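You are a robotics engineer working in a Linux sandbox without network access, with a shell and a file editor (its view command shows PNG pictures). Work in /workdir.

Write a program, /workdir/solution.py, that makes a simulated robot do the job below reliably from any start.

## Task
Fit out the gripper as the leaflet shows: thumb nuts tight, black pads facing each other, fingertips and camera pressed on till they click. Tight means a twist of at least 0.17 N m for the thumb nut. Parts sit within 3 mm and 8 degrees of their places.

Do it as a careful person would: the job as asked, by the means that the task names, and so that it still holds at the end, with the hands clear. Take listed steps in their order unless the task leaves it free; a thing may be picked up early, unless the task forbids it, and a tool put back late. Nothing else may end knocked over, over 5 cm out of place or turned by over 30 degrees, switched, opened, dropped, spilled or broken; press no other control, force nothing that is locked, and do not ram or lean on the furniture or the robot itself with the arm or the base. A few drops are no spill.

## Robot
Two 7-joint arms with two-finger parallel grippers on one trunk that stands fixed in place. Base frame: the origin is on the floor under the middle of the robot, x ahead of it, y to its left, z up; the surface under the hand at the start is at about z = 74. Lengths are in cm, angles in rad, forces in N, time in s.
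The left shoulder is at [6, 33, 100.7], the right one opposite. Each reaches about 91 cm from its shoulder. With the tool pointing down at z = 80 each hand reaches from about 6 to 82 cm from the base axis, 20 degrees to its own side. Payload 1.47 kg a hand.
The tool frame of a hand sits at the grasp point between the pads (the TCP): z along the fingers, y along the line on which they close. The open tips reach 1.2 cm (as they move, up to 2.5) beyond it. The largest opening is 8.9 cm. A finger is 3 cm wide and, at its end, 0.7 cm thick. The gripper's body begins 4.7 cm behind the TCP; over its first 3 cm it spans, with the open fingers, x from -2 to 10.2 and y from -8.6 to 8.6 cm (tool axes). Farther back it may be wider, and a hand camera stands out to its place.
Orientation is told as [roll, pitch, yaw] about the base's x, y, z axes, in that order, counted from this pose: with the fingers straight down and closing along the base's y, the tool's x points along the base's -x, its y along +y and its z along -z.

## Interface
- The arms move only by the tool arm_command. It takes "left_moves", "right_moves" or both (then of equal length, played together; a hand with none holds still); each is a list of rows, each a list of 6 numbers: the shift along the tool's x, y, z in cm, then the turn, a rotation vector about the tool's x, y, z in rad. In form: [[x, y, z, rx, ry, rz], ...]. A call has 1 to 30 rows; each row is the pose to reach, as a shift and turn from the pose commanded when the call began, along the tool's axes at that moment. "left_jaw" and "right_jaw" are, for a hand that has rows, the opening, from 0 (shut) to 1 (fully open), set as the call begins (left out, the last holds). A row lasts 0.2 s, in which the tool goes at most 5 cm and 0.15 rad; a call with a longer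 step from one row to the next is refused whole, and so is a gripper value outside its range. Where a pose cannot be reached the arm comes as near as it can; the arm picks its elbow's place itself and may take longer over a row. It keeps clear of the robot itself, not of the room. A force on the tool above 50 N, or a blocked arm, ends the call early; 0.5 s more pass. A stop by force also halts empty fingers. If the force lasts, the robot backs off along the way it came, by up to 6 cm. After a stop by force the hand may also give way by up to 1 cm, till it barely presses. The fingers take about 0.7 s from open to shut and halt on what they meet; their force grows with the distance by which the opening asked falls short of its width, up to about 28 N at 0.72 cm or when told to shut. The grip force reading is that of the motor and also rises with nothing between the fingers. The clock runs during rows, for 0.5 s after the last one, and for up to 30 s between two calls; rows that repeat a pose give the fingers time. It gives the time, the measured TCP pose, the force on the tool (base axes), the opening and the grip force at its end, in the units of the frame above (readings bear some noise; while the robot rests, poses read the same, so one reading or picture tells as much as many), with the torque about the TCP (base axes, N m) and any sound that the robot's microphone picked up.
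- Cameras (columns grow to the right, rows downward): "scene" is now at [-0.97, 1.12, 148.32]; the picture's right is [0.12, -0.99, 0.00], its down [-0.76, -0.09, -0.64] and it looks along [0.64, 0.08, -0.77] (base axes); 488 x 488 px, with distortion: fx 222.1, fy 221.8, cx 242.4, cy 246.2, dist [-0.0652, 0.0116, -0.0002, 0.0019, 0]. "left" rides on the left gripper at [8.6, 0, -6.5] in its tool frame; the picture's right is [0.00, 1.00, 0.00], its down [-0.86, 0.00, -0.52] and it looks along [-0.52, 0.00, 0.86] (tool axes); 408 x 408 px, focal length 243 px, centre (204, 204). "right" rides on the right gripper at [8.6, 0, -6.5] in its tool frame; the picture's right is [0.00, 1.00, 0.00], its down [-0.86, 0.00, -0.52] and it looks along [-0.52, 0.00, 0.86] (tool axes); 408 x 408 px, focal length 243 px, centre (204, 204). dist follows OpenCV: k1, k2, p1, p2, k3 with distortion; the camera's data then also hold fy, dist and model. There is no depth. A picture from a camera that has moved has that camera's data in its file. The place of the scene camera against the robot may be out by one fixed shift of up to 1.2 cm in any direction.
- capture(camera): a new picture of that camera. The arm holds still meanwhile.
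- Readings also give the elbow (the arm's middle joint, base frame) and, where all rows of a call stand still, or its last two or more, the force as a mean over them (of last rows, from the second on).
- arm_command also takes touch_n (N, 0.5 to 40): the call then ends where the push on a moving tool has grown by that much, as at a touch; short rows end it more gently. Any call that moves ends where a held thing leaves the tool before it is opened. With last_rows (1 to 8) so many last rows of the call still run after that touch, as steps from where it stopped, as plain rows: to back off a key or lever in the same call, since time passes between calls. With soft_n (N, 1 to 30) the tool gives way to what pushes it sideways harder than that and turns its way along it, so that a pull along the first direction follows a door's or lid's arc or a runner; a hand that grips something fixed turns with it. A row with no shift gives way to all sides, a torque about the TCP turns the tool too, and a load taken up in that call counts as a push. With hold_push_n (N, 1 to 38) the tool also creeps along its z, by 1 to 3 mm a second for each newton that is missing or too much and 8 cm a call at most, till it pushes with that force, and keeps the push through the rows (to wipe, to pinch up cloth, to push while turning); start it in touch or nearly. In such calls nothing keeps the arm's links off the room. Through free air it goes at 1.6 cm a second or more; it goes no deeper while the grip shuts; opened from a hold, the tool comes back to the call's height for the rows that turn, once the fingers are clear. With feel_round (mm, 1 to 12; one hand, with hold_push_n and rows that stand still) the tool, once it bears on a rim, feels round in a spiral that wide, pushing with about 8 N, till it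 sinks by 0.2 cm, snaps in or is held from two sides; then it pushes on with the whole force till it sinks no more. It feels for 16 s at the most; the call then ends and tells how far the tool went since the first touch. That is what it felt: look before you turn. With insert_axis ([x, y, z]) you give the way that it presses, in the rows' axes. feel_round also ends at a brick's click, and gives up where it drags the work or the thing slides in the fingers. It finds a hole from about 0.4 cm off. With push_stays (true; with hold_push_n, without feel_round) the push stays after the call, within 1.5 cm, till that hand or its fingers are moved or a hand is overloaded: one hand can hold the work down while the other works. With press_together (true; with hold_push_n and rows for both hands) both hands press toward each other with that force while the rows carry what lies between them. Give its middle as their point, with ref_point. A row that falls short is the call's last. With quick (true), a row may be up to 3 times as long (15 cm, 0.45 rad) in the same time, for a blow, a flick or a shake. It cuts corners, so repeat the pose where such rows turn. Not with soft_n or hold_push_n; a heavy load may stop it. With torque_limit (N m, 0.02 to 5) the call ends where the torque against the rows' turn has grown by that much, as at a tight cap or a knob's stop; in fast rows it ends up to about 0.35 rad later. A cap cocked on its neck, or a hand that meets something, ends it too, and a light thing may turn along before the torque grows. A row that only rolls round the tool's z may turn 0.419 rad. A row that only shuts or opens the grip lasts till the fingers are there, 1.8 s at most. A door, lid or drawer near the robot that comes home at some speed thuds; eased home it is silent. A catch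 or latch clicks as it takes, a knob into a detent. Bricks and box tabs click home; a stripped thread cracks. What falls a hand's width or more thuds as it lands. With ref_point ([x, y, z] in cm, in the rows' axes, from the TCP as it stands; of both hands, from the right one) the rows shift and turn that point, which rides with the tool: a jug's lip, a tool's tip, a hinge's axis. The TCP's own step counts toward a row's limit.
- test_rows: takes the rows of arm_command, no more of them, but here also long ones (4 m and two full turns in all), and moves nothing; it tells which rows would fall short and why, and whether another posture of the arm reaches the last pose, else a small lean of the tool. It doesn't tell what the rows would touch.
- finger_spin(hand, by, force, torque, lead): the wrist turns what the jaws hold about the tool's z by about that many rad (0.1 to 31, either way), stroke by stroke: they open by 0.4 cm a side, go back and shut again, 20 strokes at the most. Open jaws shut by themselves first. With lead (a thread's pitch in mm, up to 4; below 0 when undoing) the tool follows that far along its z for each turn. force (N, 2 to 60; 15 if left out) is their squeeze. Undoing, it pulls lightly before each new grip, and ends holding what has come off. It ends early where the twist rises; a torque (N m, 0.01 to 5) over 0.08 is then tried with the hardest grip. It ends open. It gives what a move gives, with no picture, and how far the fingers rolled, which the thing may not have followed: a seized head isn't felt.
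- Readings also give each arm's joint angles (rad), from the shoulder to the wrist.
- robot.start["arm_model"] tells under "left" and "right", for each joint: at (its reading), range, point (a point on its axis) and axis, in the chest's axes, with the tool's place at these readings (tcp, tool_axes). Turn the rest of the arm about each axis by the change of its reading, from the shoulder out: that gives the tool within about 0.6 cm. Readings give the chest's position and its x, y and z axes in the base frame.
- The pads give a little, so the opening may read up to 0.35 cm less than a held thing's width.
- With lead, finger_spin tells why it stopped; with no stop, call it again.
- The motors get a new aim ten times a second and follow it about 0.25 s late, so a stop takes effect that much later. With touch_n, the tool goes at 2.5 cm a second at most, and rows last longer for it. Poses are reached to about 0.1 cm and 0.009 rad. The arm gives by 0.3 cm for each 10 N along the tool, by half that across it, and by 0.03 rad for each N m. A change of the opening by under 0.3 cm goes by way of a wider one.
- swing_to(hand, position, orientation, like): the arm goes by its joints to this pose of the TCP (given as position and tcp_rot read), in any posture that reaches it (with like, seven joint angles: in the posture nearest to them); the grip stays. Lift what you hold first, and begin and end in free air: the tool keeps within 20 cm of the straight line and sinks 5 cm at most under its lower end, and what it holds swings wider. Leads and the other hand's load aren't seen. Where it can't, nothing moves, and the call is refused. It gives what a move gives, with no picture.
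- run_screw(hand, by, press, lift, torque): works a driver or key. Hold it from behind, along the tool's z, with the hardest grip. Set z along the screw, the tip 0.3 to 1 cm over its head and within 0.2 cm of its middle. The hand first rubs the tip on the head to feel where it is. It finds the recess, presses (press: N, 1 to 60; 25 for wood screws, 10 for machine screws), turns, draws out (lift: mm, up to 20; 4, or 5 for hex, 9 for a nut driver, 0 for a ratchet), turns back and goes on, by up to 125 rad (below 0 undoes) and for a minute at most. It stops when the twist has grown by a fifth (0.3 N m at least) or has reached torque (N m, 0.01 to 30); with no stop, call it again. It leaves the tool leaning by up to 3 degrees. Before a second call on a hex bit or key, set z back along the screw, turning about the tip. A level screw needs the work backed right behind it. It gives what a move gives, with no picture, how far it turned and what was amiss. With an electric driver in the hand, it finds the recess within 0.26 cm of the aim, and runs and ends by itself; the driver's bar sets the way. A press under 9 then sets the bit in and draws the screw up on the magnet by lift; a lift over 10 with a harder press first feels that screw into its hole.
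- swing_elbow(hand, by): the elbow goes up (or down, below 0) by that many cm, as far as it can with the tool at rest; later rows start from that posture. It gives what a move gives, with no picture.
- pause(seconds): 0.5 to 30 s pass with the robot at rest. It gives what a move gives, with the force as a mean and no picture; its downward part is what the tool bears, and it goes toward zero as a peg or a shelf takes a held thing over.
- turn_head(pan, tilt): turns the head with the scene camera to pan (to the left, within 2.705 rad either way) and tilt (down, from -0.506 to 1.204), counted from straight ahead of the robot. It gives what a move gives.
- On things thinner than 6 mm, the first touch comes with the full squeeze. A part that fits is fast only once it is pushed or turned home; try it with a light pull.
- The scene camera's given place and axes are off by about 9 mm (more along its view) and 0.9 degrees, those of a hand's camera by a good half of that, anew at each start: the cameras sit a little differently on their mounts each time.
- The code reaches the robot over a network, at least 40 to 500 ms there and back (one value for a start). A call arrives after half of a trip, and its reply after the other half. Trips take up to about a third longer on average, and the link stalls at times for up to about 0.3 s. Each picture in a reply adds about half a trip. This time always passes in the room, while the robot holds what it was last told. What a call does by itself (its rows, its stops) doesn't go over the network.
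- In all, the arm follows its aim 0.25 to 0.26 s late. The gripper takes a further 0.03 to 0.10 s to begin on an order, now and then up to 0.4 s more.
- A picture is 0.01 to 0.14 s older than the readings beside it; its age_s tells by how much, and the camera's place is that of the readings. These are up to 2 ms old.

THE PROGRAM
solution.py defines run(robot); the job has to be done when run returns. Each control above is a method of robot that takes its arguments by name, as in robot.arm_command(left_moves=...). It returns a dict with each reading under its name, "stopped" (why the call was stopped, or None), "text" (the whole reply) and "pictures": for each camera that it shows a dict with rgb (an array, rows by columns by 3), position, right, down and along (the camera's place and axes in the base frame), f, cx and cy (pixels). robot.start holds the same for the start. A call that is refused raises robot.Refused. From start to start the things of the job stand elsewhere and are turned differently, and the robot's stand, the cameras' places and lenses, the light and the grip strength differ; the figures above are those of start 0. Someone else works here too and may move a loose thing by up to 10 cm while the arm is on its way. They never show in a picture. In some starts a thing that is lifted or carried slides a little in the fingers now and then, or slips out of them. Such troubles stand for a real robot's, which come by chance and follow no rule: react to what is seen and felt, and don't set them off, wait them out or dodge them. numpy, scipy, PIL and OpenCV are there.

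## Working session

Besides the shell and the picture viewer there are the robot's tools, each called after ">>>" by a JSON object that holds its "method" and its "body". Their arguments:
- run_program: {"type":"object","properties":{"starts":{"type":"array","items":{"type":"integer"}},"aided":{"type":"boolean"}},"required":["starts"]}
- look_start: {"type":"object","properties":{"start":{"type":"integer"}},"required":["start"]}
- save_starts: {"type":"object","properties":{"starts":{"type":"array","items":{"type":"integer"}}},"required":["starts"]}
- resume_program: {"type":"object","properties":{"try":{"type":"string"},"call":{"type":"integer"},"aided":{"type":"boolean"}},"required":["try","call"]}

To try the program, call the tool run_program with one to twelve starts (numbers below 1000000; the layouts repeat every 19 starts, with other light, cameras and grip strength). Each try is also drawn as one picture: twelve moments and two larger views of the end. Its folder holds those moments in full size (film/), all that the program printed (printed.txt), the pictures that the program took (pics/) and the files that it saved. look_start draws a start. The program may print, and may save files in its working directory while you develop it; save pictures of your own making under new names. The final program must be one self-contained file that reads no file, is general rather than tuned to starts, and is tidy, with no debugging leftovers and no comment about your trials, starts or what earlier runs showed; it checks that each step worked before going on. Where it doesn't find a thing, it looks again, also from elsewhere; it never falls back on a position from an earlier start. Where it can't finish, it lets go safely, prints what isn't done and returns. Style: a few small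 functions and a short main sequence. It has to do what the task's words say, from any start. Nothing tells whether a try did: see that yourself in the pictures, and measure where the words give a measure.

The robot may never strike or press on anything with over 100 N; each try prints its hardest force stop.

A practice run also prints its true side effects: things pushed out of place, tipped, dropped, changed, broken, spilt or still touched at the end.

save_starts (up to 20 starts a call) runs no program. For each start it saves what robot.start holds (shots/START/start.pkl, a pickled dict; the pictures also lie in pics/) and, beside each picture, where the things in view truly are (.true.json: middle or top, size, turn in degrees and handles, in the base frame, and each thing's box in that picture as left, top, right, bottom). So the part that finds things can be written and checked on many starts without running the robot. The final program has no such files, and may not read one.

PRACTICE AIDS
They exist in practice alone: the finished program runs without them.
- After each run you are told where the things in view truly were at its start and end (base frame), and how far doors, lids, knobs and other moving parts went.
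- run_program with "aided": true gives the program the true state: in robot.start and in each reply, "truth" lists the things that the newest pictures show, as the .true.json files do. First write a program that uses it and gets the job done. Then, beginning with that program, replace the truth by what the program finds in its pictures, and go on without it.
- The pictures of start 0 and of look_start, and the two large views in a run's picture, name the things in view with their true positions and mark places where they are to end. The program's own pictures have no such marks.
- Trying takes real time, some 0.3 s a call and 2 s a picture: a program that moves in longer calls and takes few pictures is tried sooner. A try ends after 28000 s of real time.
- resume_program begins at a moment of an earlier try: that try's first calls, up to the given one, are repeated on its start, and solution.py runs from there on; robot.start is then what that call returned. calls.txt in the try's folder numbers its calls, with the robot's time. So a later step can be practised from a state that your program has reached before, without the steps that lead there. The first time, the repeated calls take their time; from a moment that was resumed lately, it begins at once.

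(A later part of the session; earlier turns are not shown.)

View /workdir/tmp/m.png

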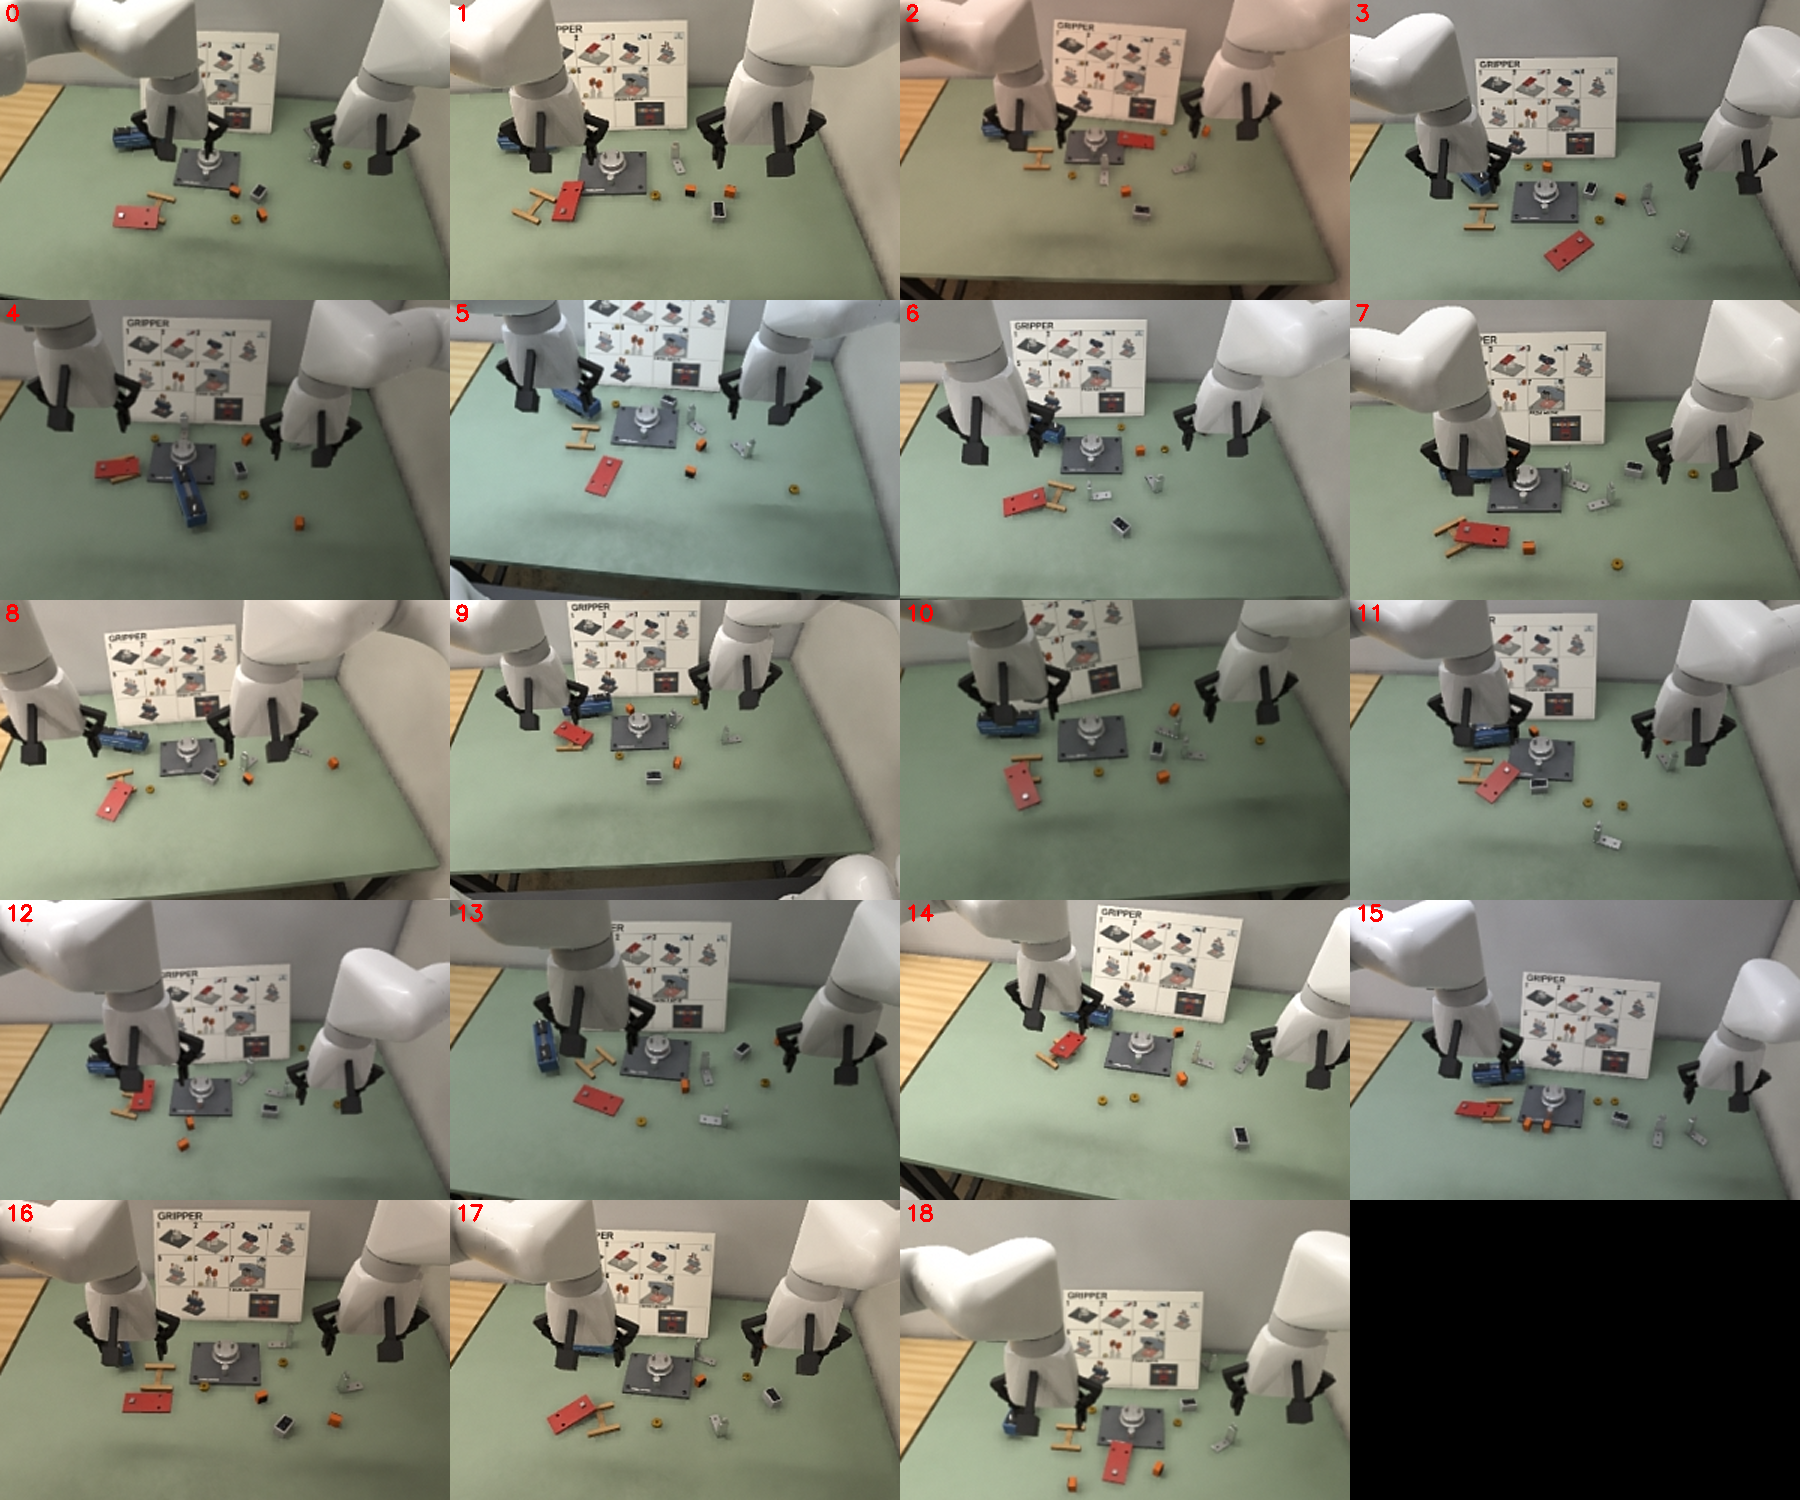

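```bash
cd /workdir; mkdir -p dev; cat > dev/base.py <<'E'
import numpy as np, cv2, pickle
from scipy.spatial.transform import Rotation as Rot
R0=np.diag([-1.,1,-1])
def rpy2R(r): return Rot.from_euler('xyz',r).as_matrix()@R0
def R2rpy(R): return Rot.from_matrix(R@R0.T).as_euler('xyz')
class Arm:
    def __init__(s,robot,name):
        s.r=robot; s.n=name; s.last=robot.start
        s.p=np.array(robot.start[name+'_position']); s.R=rpy2R(robot.start[name+'_tcp_rot'])
    def meas(s): return np.array(s.last[s.n+'_position']), rpy2R(s.last[s.n+'_tcp_rot'])
    def go(s,p,R=None,jaw=None,step=4.0,rstep=0.13,hold=0,**kw):
        p=np.array(p,float); R=s.R if R is None else R
        while True:
            d=s.R.T@(p-s.p); w=Rot.from_matrix(s.R.T@R).as_rotvec()
            n=max(1,int(np.ceil(max(np.linalg.norm(d)/step,np.linalg.norm(w)/rstep))))
            m=min(n,30-hold)
            rows=[list(np.r_[d,w]*(i+1)/n) for i in range(m)]; rows+=[rows[-1]]*hold
            a={s.n+'_moves':[[float(x) for x in r] for r in rows]}
            if jaw is not None: a[s.n+'_jaw']=jaw
            s.last=s.r.arm_command(**a,**kw)
            if s.last['stopped']:
                print('stopped',s.last['stopped']); s.p,s.R=s.meas(); return s.last
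            s.p=s.p+s.R@d*m/n; s.R=s.R@Rot.from_rotvec(w*m/n).as_matrix()
            if m==n: return s.last
    def look(s,target,dist,yaw,pitch):
        # pitch: angle of the view from straight down
        R=rpy2R([0,-(pitch-np.arcsin(.5158)),yaw])
        along=R@np.array([-.5158,0,.8567])
        c=np.array(target)-along*dist
        return s.go(c-R@np.array([8.6,0,-6.5]),R)
E
cat > dev/e1.py <<'E'
def run(robot):
    L=Arm(robot,'left'); Rr=Arm(robot,'right')
    r=L.go(L.p+[0,15,5]); print(r['text']); print(r.keys(), r['pictures'].keys())
    Rr.go(Rr.p+[0,-15,5])
    r=robot.capture(camera='scene'); print(r['text'])
    for tgt,d in [([88,8,88],32),([88,16,95],17),([88,4,95],17),([88,16,87],17),([88,4,87],17),([88,4,81],20),([88,14,81],20)]:
        r=L.look(tgt,d,0,1.25); print(r['left_position'],r['left_tcp_rot'],L.p)
        robot.capture(camera='left')
E
cat dev/base.py dev/e1.py > solution.py; python3 - <<'E'
import pickle,numpy as np,cv2
d=pickle.load(open('shots/16/start.pkl','rb'))
p=d['pictures']['scene']
im=cv2.resize(p['rgb'][130:330,100:400],None,fx=4,fy=4,interpolation=cv2.INTER_CUBIC)
cv2.imwrite('tmp/a.png',im[...,::-1])
def ray(u,v): return np.array(p['along'])+np.array(p['right'])*(u-p['cx'])/p['f']+np.array(p['down'])*(v-p['cy'])/p['f']
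for u,v in [(205,212),(301,212),(250,236)]:
    r=ray(u,v); print(p['position']+r*(74-p['position'][2])/r[2])
E
```

```text
[76.91705109 18.39459079 74.        ]
[ 78.11095031 -22.19798299  74.        ]
[63.98689253 -0.77569716 74.        ]
```

View /workdir/tmp/a.png

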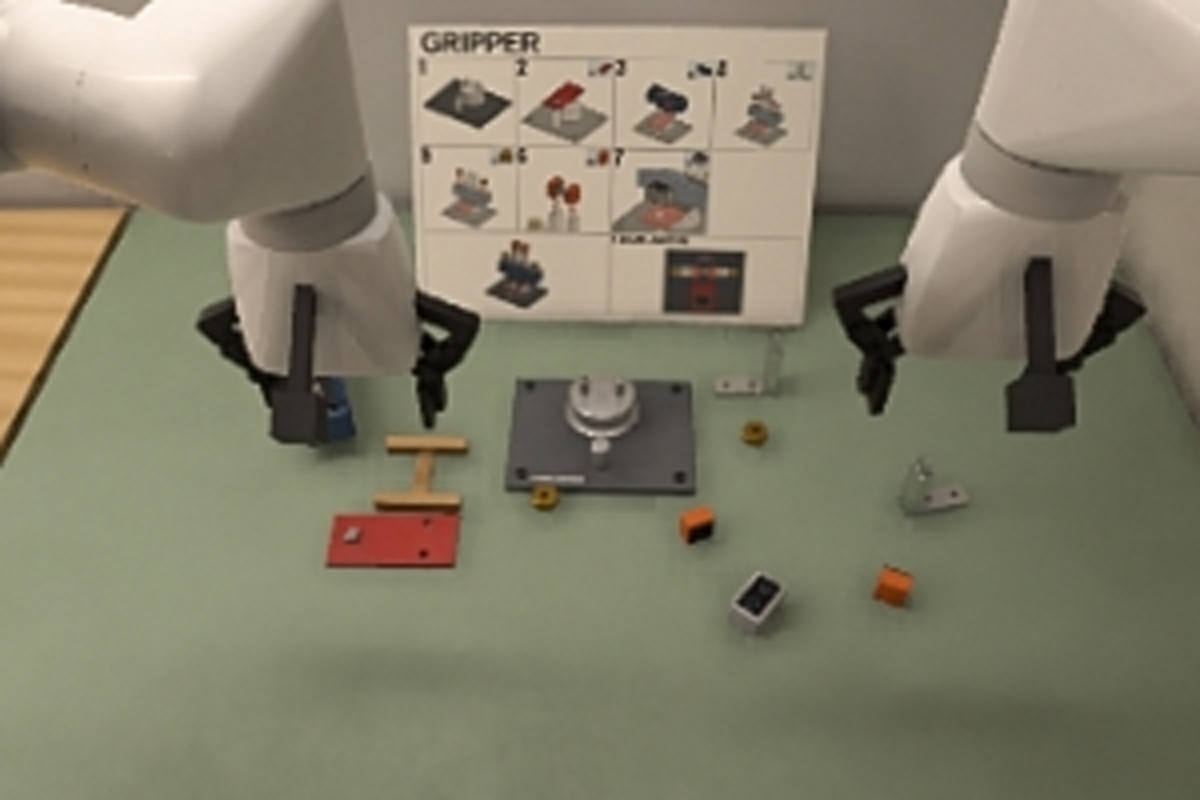

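```bash
cd /workdir; cat > dev/e1.py <<'E'
def run(robot):
    L=Arm(robot,'left'); Rr=Arm(robot,'right')
    r=L.go(L.p+[0,0,5]); print(r['text']); print(r.keys(), r['pictures'].keys())
    Rr.go(Rr.p+[-5,-20,5])
    r=robot.capture(camera='scene'); print(r['text'])
    for tgt,d in [([81,-2,88],32),([83,12,96],19),([83,2,96],19),([83,-8,96],19),([83,-16,96],19),([81,-6,88],19),([81,2,88],19),([81,12,88],19),([79,8,80],20),([79,-10,80],20)]:
        r=L.look(tgt,d,0,1.15); print(r['left_position'],r['left_tcp_rot'],L.p)
        robot.capture(camera='left')
E
cat dev/base.py dev/e1.py > solution.py
```

```text
(no output)
```

>>> {"method": "run_program", "body": {"starts": [16], "aided": true}}

```text
start 16: the program ran to its end; ended at 21 s after 23 calls; force stops 0; side effects: none; picture: runs/003_start16/film.png
truly, at the start (base frame, cm): camera plate middle [51.1, 20.2, 74.8], turned -178.0 degrees; gripper body middle [68.9, 30.3, 78.1], turned -160.0 degrees; gripper finger middle [71.6, -13.0, 77.6], turned 95.0 degrees; gripper finger middle [57.3, -29.8, 77.6], turned -76.0 degrees; thumb nut middle [56.0, 6.6, 74.7], turned 111.0 degrees; fingertip middle [46.8, -24.1, 75.4], turned 157.0 degrees; thumb nut middle [64.7, -13.5, 74.7], turned -42.0 degrees; fingertip middle [52.9, -7.4, 75.4], turned 24.0 degrees; wrist camera middle [44.7, -12.2, 75.4], turned -38.0 degrees; plate rest middle [58.8, 18.5, 74.7], turned -90.0 degrees
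truly, at the end (base frame, cm): camera plate middle [51.1, 20.2, 74.8], turned -178.0 degrees; gripper body middle [68.9, 30.3, 78.1], turned -160.0 degrees; gripper finger middle [71.6, -13.0, 77.6], turned 95.0 degrees; gripper finger middle [57.3, -29.8, 77.6], turned -76.0 degrees; thumb nut middle [56.0, 6.6, 74.7], turned 111.0 degrees; fingertip middle [46.8, -24.1, 75.4], turned 157.0 degrees; thumb nut middle [64.7, -13.5, 74.7], turned -42.0 degrees; fingertip middle [52.9, -7.4, 75.4], turned 24.0 degrees; wrist camera middle [44.7, -12.2, 75.4], turned -38.0 degrees; gripper leaflet middle [90.7, 1.0, 87.3], turned -90.0 degrees; plate rest middle [58.8, 18.5, 74.7], turned -90.0 degrees
time: 1.0
left_position: [43.04, 17.13, 106.7]
left_tcp_rot: [0.0, -0.002, 0.0]
left_force: [0.2, -0.8, 0.5]
left_torque: [-0.01, 0.01, 0.0]
left_gripper_width: 8.86
left_finger_force: 0.0
left_joint angles: [0.684, -0.269, -0.241, 2.023, -0.065, 1.379, -2.679]
left_elbow: [4.7, 35.64, 130.13]
right_position: [41.68, -20.17, 105.25]
right_tcp_rot: [0.0, -0.002, 0.0]
right_force: [1.2, 0.1, -0.4]
right_torque: [0.0, 0.0, 0.01]
right_gripper_width: 8.89
right_finger_force: 0.1
right_joint angles: [1.405, -0.559, -0.822, 2.119, -0.403, 1.436, -2.419]
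right_elbow: [7.88, -46.07, 127.47]
left joints allow a turn about the tool's z of: [0.349, -5.934]
chest position: [-0.0, -0.0, 100.7]
chest axes: [[1.0, 0.0, -0.0001], [0.0, 1.0, 0.0], [0.0001, 0.0, 1.0]]
head pan, tilt: [0.03, 0.892]
dict_keys(['stopped', 'text', 'time', 'left_position', 'left_tcp_rot', 'left_force', 'left_torque', 'left_gripper_width', 'left_finger_force', 'left_joint angles', 'left_elbow', 'right_position', 'right_tcp_rot', 'right_force', 'right_torque', 'right_gripper_width', 'right_finger_force', 'right_joint angles', 'right_elbow', "left joints allow a turn about the tool's z of", 'chest position', 'chest axes', 'head pan, tilt', 'truth', 'pictures']) dict_keys([])
stopped stopped in row 4 (right hand): the arm was blocked (forearm on something outside); the commanded pose is now the measured one
taken
[62.67, -2.14, 100.63] [0.004, -0.607, -0.007] [ 62.56353159  -2.         100.64939807]
[76.68, 11.85, 103.47] [0.002, -0.607, -0.009] [ 76.42939576  12.         103.33915767]
[76.73, 2.12, 103.35] [0.002, -0.609, -0.003] [ 76.42939576   2.         103.33915767]
[76.46, -6.16, 103.48] [-0.002, -0.609, -0.002] [ 76.42939576  -8.         103.33915767]
[76.36, -6.33, 103.33] [-0.002, -0.609, -0.002] [ 76.42939576 -16.         103.33915767]
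[74.34, 3.59, 95.37] [-0.002, -0.609, -0.002] [74.42939576 -6.         95.33915767]
[74.32, 11.67, 95.33] [-0.002, -0.609, 0.0] [74.42939576  2.         95.33915767]
[74.35, 21.66, 95.33] [-0.002, -0.609, 0.0] [74.42939576 12.         95.33915767]
[71.49, 17.63, 87.71] [-0.002, -0.609, -0.002] [71.51663698  8.         87.7476377 ]
[71.35, -0.44, 87.77] [0.0, -0.608, -0.002] [ 71.51663698 -10.          87.7476377 ]
```

```bash
cd /workdir; ls runs/003_start16 runs/003_start16/*/; cat runs/003_start16/calls.txt | cut -c1-300; python3 - <<'E'
import cv2,glob,numpy as np
fs=sorted(glob.glob('runs/003_start16/pics/*left.png'))[1:]
ims=[cv2.imread(f)[::-1,::-1] for f in fs]
while len(ims)%4: ims.append(ims[0]*0)
cv2.imwrite('tmp/a.png',np.vstack([np.hstack(ims[i:i+4]) for i in range(0,len(ims),4)]))
E
```

```text
runs/003_start16:
calls.txt
film
film.png
pics
printed.txt
solution.py

runs/003_start16/film/:
00_0s.png
01_0s.png
02_3s.png
03_3s.png
04_9s.png
05_9s.png
06_15s.png
07_15s.png
08_21s.png
09_21s.png
10_21s.png
11_21s.png

runs/003_start16/pics/:
000_left.json
000_left.png
000_right.json
000_right.png
000_scene.json
000_scene.png
003_scene.json
003_scene.png
005_left.json
005_left.png
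007_left.json
007_left.png
010_left.json
010_left.png
012_left.json
012_left.png
014_left.json
014_left.png
017_left.json
017_left.png
019_left.json
019_left.png
021_left.json
021_left.png
023_left.json
023_left.png
026_left.json
026_left.png
1 1.0 s arm_command
2 3.0 s arm_command
3 3.1 s capture
4 5.4 s arm_command
5 5.5 s capture
6 7.1 s arm_command
7 7.2 s capture
8 9.2 s arm_command
9 9.2 s capture
10 11.2 s arm_command
11 11.3 s capture
12 12.8 s arm_command
13 12.9 s capture
14 14.6 s arm_command
15 14.6 s capture
16 15.8 s arm_command
17 15.9 s capture
18 17.2 s arm_command
19 17.3 s capture
20 19.2 s arm_command
21 19.3 s capture
22 21.1 s arm_command
23 21.2 s capture
```

View /workdir/tmp/a.png

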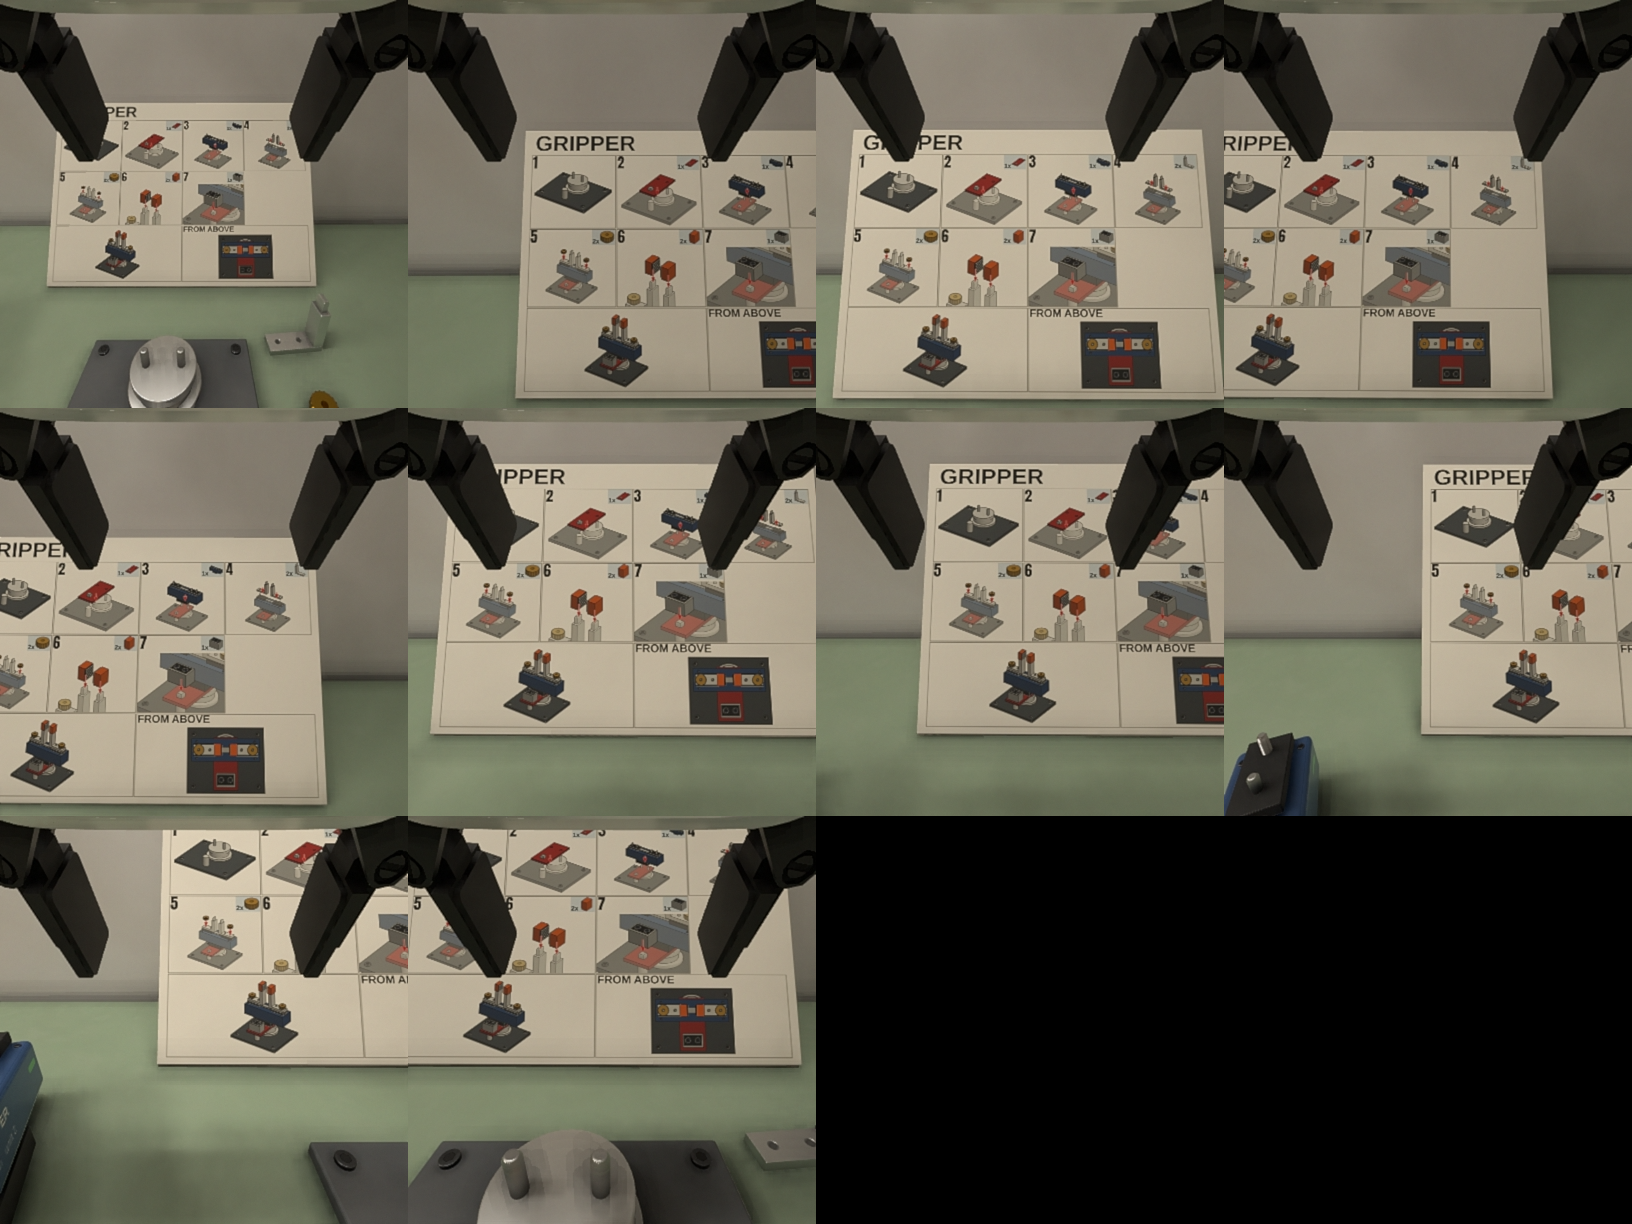

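View /workdir/runs/003_start16/film.png

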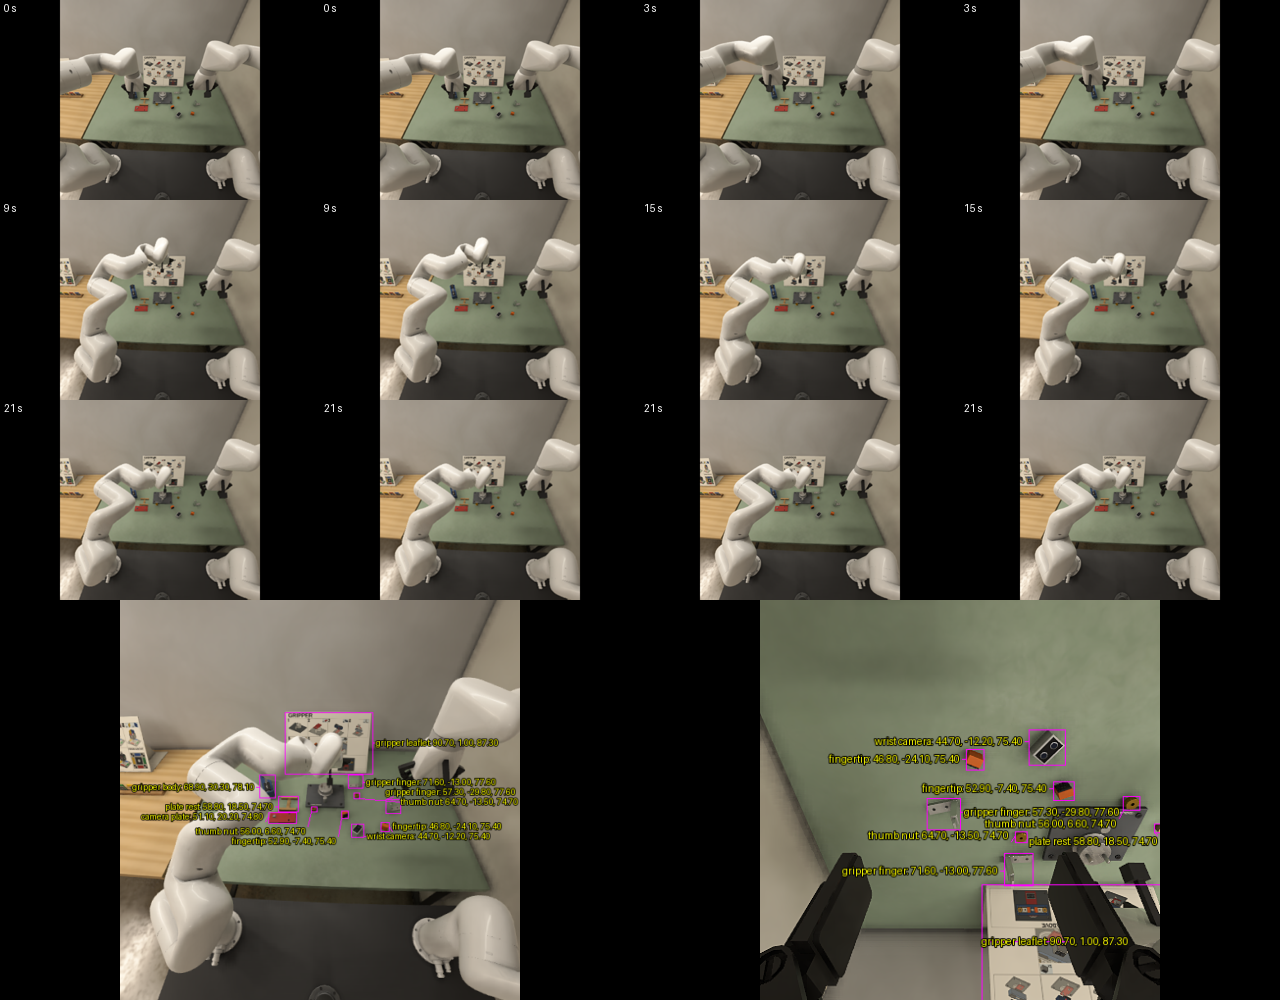

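```bash
cd /workdir; cat > dev/e1.py <<'E'
def run(robot):
    L=Arm(robot,'left'); Rr=Arm(robot,'right')
    def cell(y,z): return [90.7+(z-87.3)*0.22,y,z]
    h=L.p.copy(),L.R.copy()
    for tgt,d in [(cell(5.5,93.5),14),(cell(14.5,86.5),14),(cell(5.5,86.5),14),(cell(10,79.5),14)]:
        r=L.look(tgt,d,0,1.15); print(r['left_position'],r['left_tcp_rot'],L.p)
        robot.capture(camera='left')
    L.go(L.p+[-5,0,15]);L.go(h[0]+[0,10,0],h[1])
    h=Rr.p.copy(),Rr.R.copy()
    for tgt,d in [(cell(-3.5,93.5),14),(cell(-12.5,93.5),14),(cell(-3.5,86.5),14),(cell(-8,79.5),14)]:
        r=Rr.look(tgt,d,0,1.15); print(r['right_position'],r['right_tcp_rot'],Rr.p)
        robot.capture(camera='right')
    Rr.go(Rr.p+[-5,0,15]);Rr.go(h[0],h[1])
E
cat dev/base.py dev/e1.py > solution.py
cat > dev/mont.py <<'E'
import cv2,glob,numpy as np,sys
# usage: mont.py dir cols scale [idx...]
d=sys.argv[1]; cols=int(sys.argv[2]); sc=float(sys.argv[3])
fs=[f for f in sorted(glob.glob(d+'/pics/*.png')) if 'scene' not in f and '/000_' not in f]
if len(sys.argv)>4: fs=[fs[int(i)] for i in sys.argv[4:]]
ims=[]
for f in fs:
    im=cv2.resize(np.ascontiguousarray(cv2.imread(f)[::-1,::-1]),None,fx=sc,fy=sc,interpolation=cv2.INTER_CUBIC)
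    cv2.putText(im,f.split('/')[-1][:-4],(5,im.shape[0]-8),0,0.5,(0,255,255),1); ims.append(im)
while len(ims)%cols: ims.append(ims[0]*0)
cv2.imwrite('tmp/a.png',np.vstack([np.hstack(ims[i:i+cols]) for i in range(0,len(ims),cols)]))
E
```

```text
(no output)
```

>>> {"method": "run_program", "body": {"starts": [16], "aided": true}}

```text
start 16: the program ran to its end; ended at 30 s after 20 calls; force stops 0; side effects: none; picture: runs/004_start16/film.png
truly, at the start (base frame, cm): camera plate middle [51.1, 20.2, 74.8], turned -178.0 degrees; gripper body middle [68.9, 30.3, 78.1], turned -160.0 degrees; gripper finger middle [71.6, -13.0, 77.6], turned 95.0 degrees; gripper finger middle [57.3, -29.8, 77.6], turned -76.0 degrees; thumb nut middle [56.0, 6.6, 74.7], turned 111.0 degrees; fingertip middle [46.8, -24.1, 75.4], turned 157.0 degrees; thumb nut middle [64.7, -13.5, 74.7], turned -42.0 degrees; fingertip middle [52.9, -7.4, 75.4], turned 24.0 degrees; wrist camera middle [44.7, -12.2, 75.4], turned -38.0 degrees; plate rest middle [58.8, 18.5, 74.7], turned -90.0 degrees
truly, at the end (base frame, cm): camera plate middle [51.1, 20.2, 74.8], turned -178.0 degrees; gripper body middle [68.9, 30.3, 78.1], turned -160.0 degrees; gripper finger middle [71.6, -13.0, 77.6], turned 95.0 degrees; gripper finger middle [57.3, -29.8, 77.6], turned -76.0 degrees; thumb nut middle [56.0, 6.6, 74.7], turned 111.0 degrees; fingertip middle [46.8, -24.1, 75.4], turned 157.0 degrees; thumb nut middle [64.7, -13.5, 74.7], turned -42.0 degrees; fingertip middle [52.9, -7.4, 75.4], turned 24.0 degrees; wrist camera middle [44.7, -12.2, 75.4], turned -38.0 degrees; plate rest middle [58.8, 18.5, 74.7], turned -90.0 degrees
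[82.75, 7.16, 98.97] [0.002, -0.517, -0.003] [90.05718968  5.5        98.79675752]
[80.66, 16.26, 92.01] [0.002, -0.515, -0.003] [88.51718968 14.5        91.79675752]
[80.62, 7.23, 92.19] [0.002, -0.517, -0.002] [88.51718968  5.5        91.79675752]
[78.5, 11.7, 85.29] [0.0, -0.517, -0.002] [86.97718968 10.         84.79675752]
[81.84, -6.09, 99.97] [0.0, -0.509, -0.002] [90.05718968 -3.5        98.79675752]
[81.88, -15.21, 99.97] [-0.002, -0.508, -0.002] [ 90.05718968 -12.5         98.79675752]
[79.68, -6.49, 93.09] [0.0, -0.509, -0.002] [88.51718968 -3.5        91.79675752]
[77.55, -10.84, 86.27] [0.0, -0.509, -0.002] [86.97718968 -8.         84.79675752]
```

```bash
cd /workdir; python3 - <<'E'
import cv2,glob,numpy as np
fs=[f for f in sorted(glob.glob('runs/004_start16/pics/*.png')) if '/000_' not in f]
ims=[cv2.imread(f)[::-1,::-1] for f in fs]
ims=[cv2.resize(np.ascontiguousarray(i[130:408,40:368]),None,fx=2.4,fy=2.4,interpolation=cv2.INTER_CUBIC) for i in ims]
cv2.imwrite('tmp/a.png',np.vstack([np.hstack(ims[i:i+2]) for i in range(0,4,2)]))
cv2.imwrite('tmp/b.png',np.vstack([np.hstack(ims[i:i+2]) for i in range(4,8,2)]))
E
```

```text
(no output)
```

View /workdir/tmp/a.png

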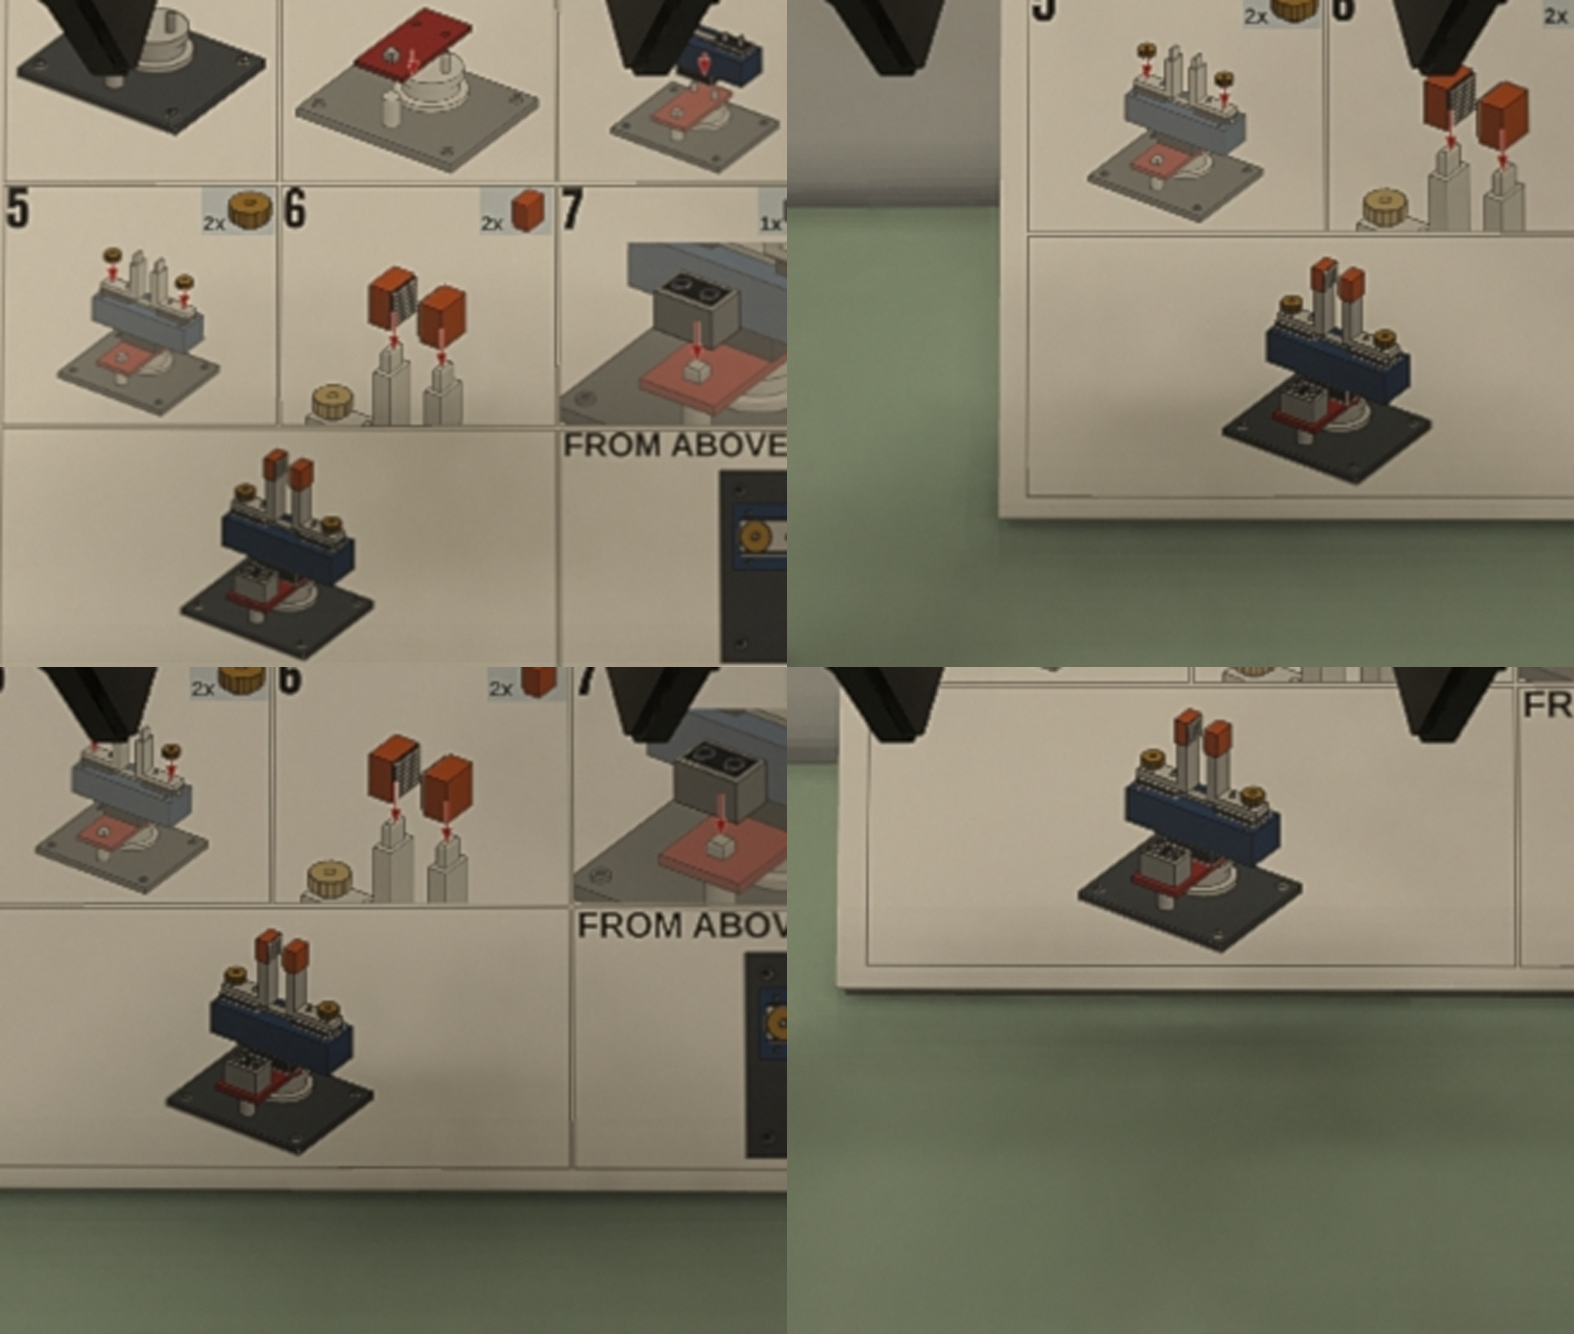

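View /workdir/tmp/b.png

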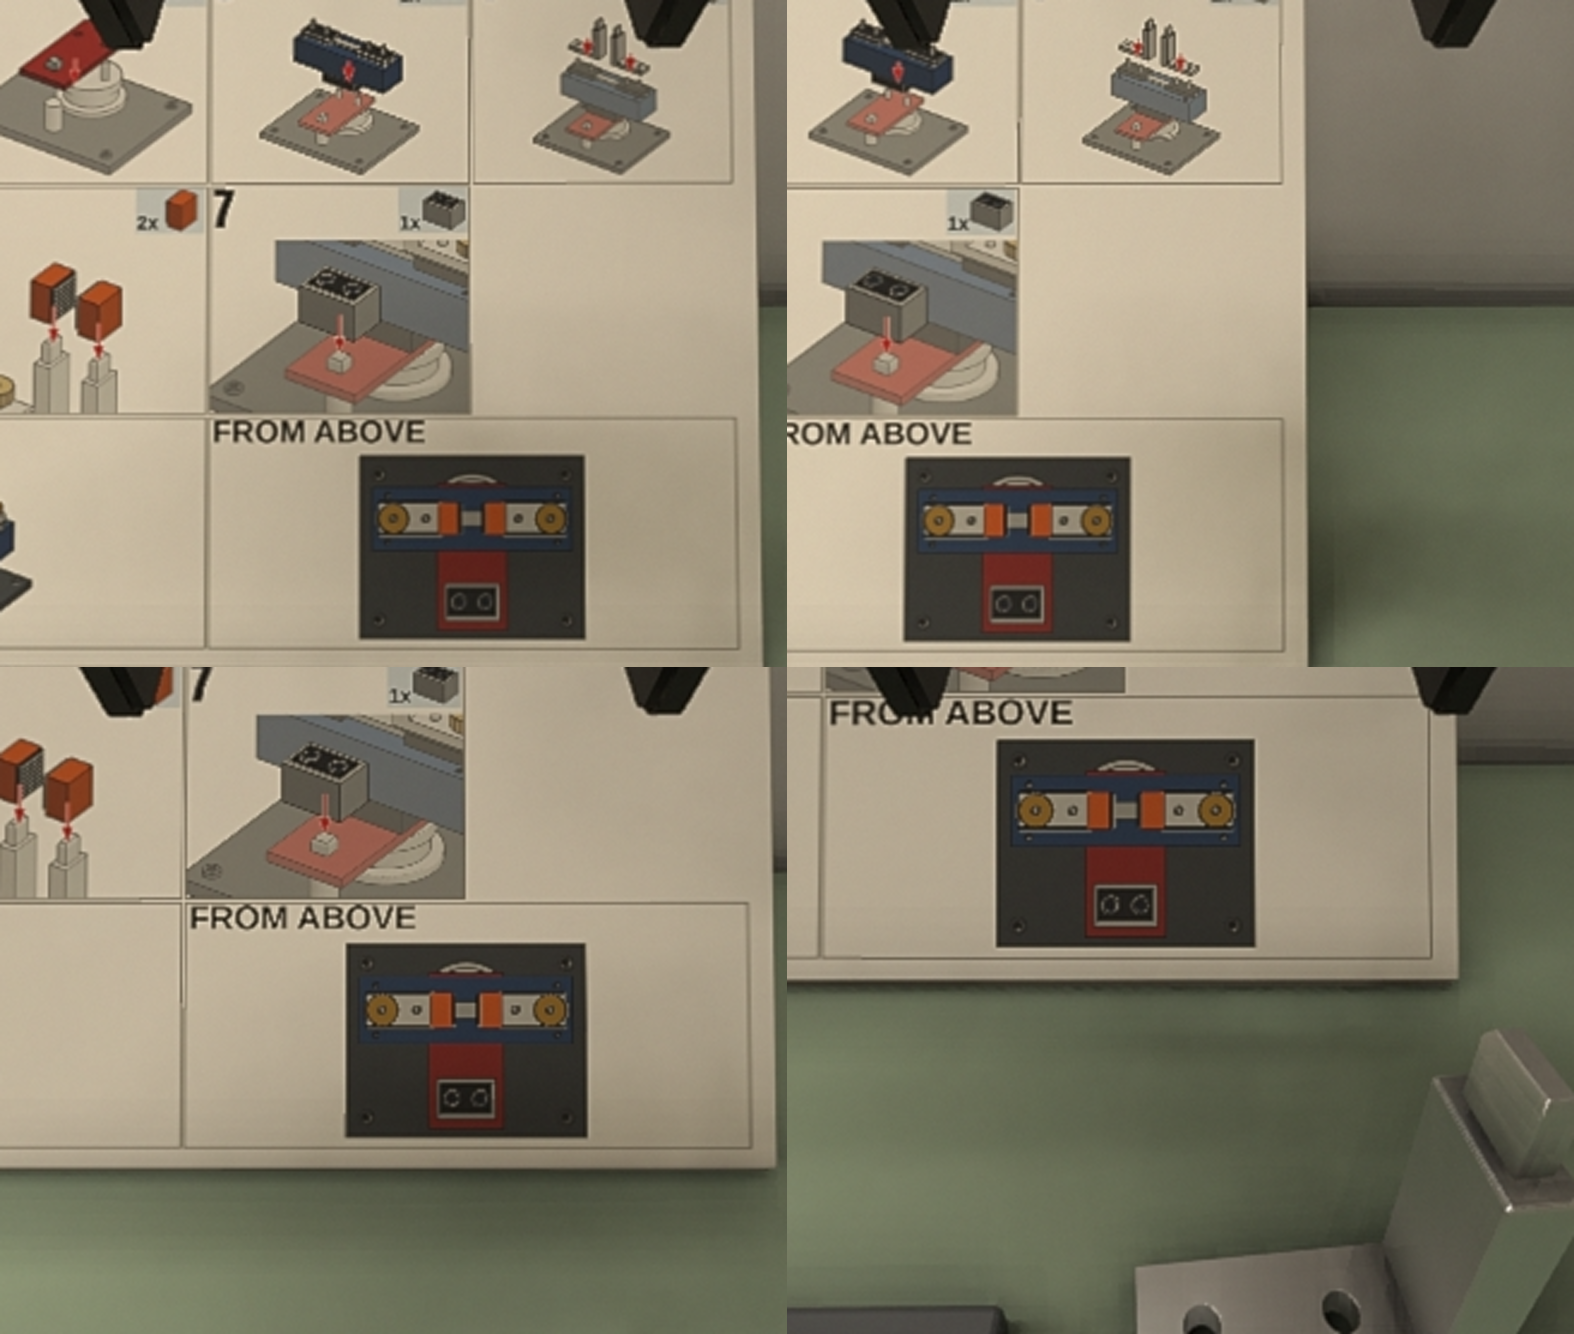

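```bash
cd /workdir; cat > dev/e1.py <<'E'
def run(robot):
    L=Arm(robot,'left'); Rr=Arm(robot,'right')
    P=np.arcsin(.5158)
    def tour(A,name,tgt,views,zsafe=92):
        for d,yaw,pitch in views:
            cur=R2rpy(A.R)[2]%(2*np.pi)
            if cur>5.9: cur-=2*np.pi
            if abs(cur-yaw)>2.0:
                A.go([A.p[0],A.p[1],max(A.p[2],zsafe)])
                A.go(A.p,rpy2R([0,0,(cur+yaw)/2]))
            r=A.look(tgt,d,yaw,pitch)
            print(name,A.n,np.round(A.p,2),r[A.n+'_position'],r[A.n+'_tcp_rot'],r[A.n+'_joint angles'],r[A.n+'_elbow'])
            if np.linalg.norm(A.p-r[A.n+'_position'])>0.6: print(r['text']); A.p,A.R=A.meas()
            robot.capture(camera=A.n)
        A.go([A.p[0],A.p[1],max(A.p[2],zsafe)])
    tour(L,'stand',[64,0,77],[(21,0,P),(17,0,0.1),(21,1.57,P),(21,3.14,P),(21,4.7,P),(17,4.7,0.9)])
    tour(L,'plate',[51,20,75],[(16,4.7,P),(16,3.14,P),(16,1.57,P),(16,0,P),(16,0,0.1)])
    tour(L,'body',[68.9,30.3,80],[(19,0,P),(19,0.35,0.05),(19,1.92,P),(20,1.92,1.0),(19,3.5,P),(19,5.06,P),(20,5.06,1.0)],96)
    L.go([45,25,100],rpy2R([0,0,3.14]))
    tour(Rr,'tip',[52.9,-7.4,75.5],[(14,0,P),(14,1.57,P),(14,3.14,P),(14,4.7,P)],85)
    tour(Rr,'cam',[44.7,-12.2,75.5],[(14,4.7,P),(14,3.14,P),(14,1.57,P),(14,0,P)],88)
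    tour(Rr,'nut',[64.7,-13.5,75],[(17,0,P),(15,1.57,P)],88)
    tour(Rr,'finger',[57.3,-29.8,77],[(18,0.24,P),(18,0.24,0.1),(18,1.81,P),(18,3.38,P),(18,4.95,P),(17,4.95,0.9)],88)
E
cat dev/base.py dev/e1.py > solution.py
```

```text
(no output)
```

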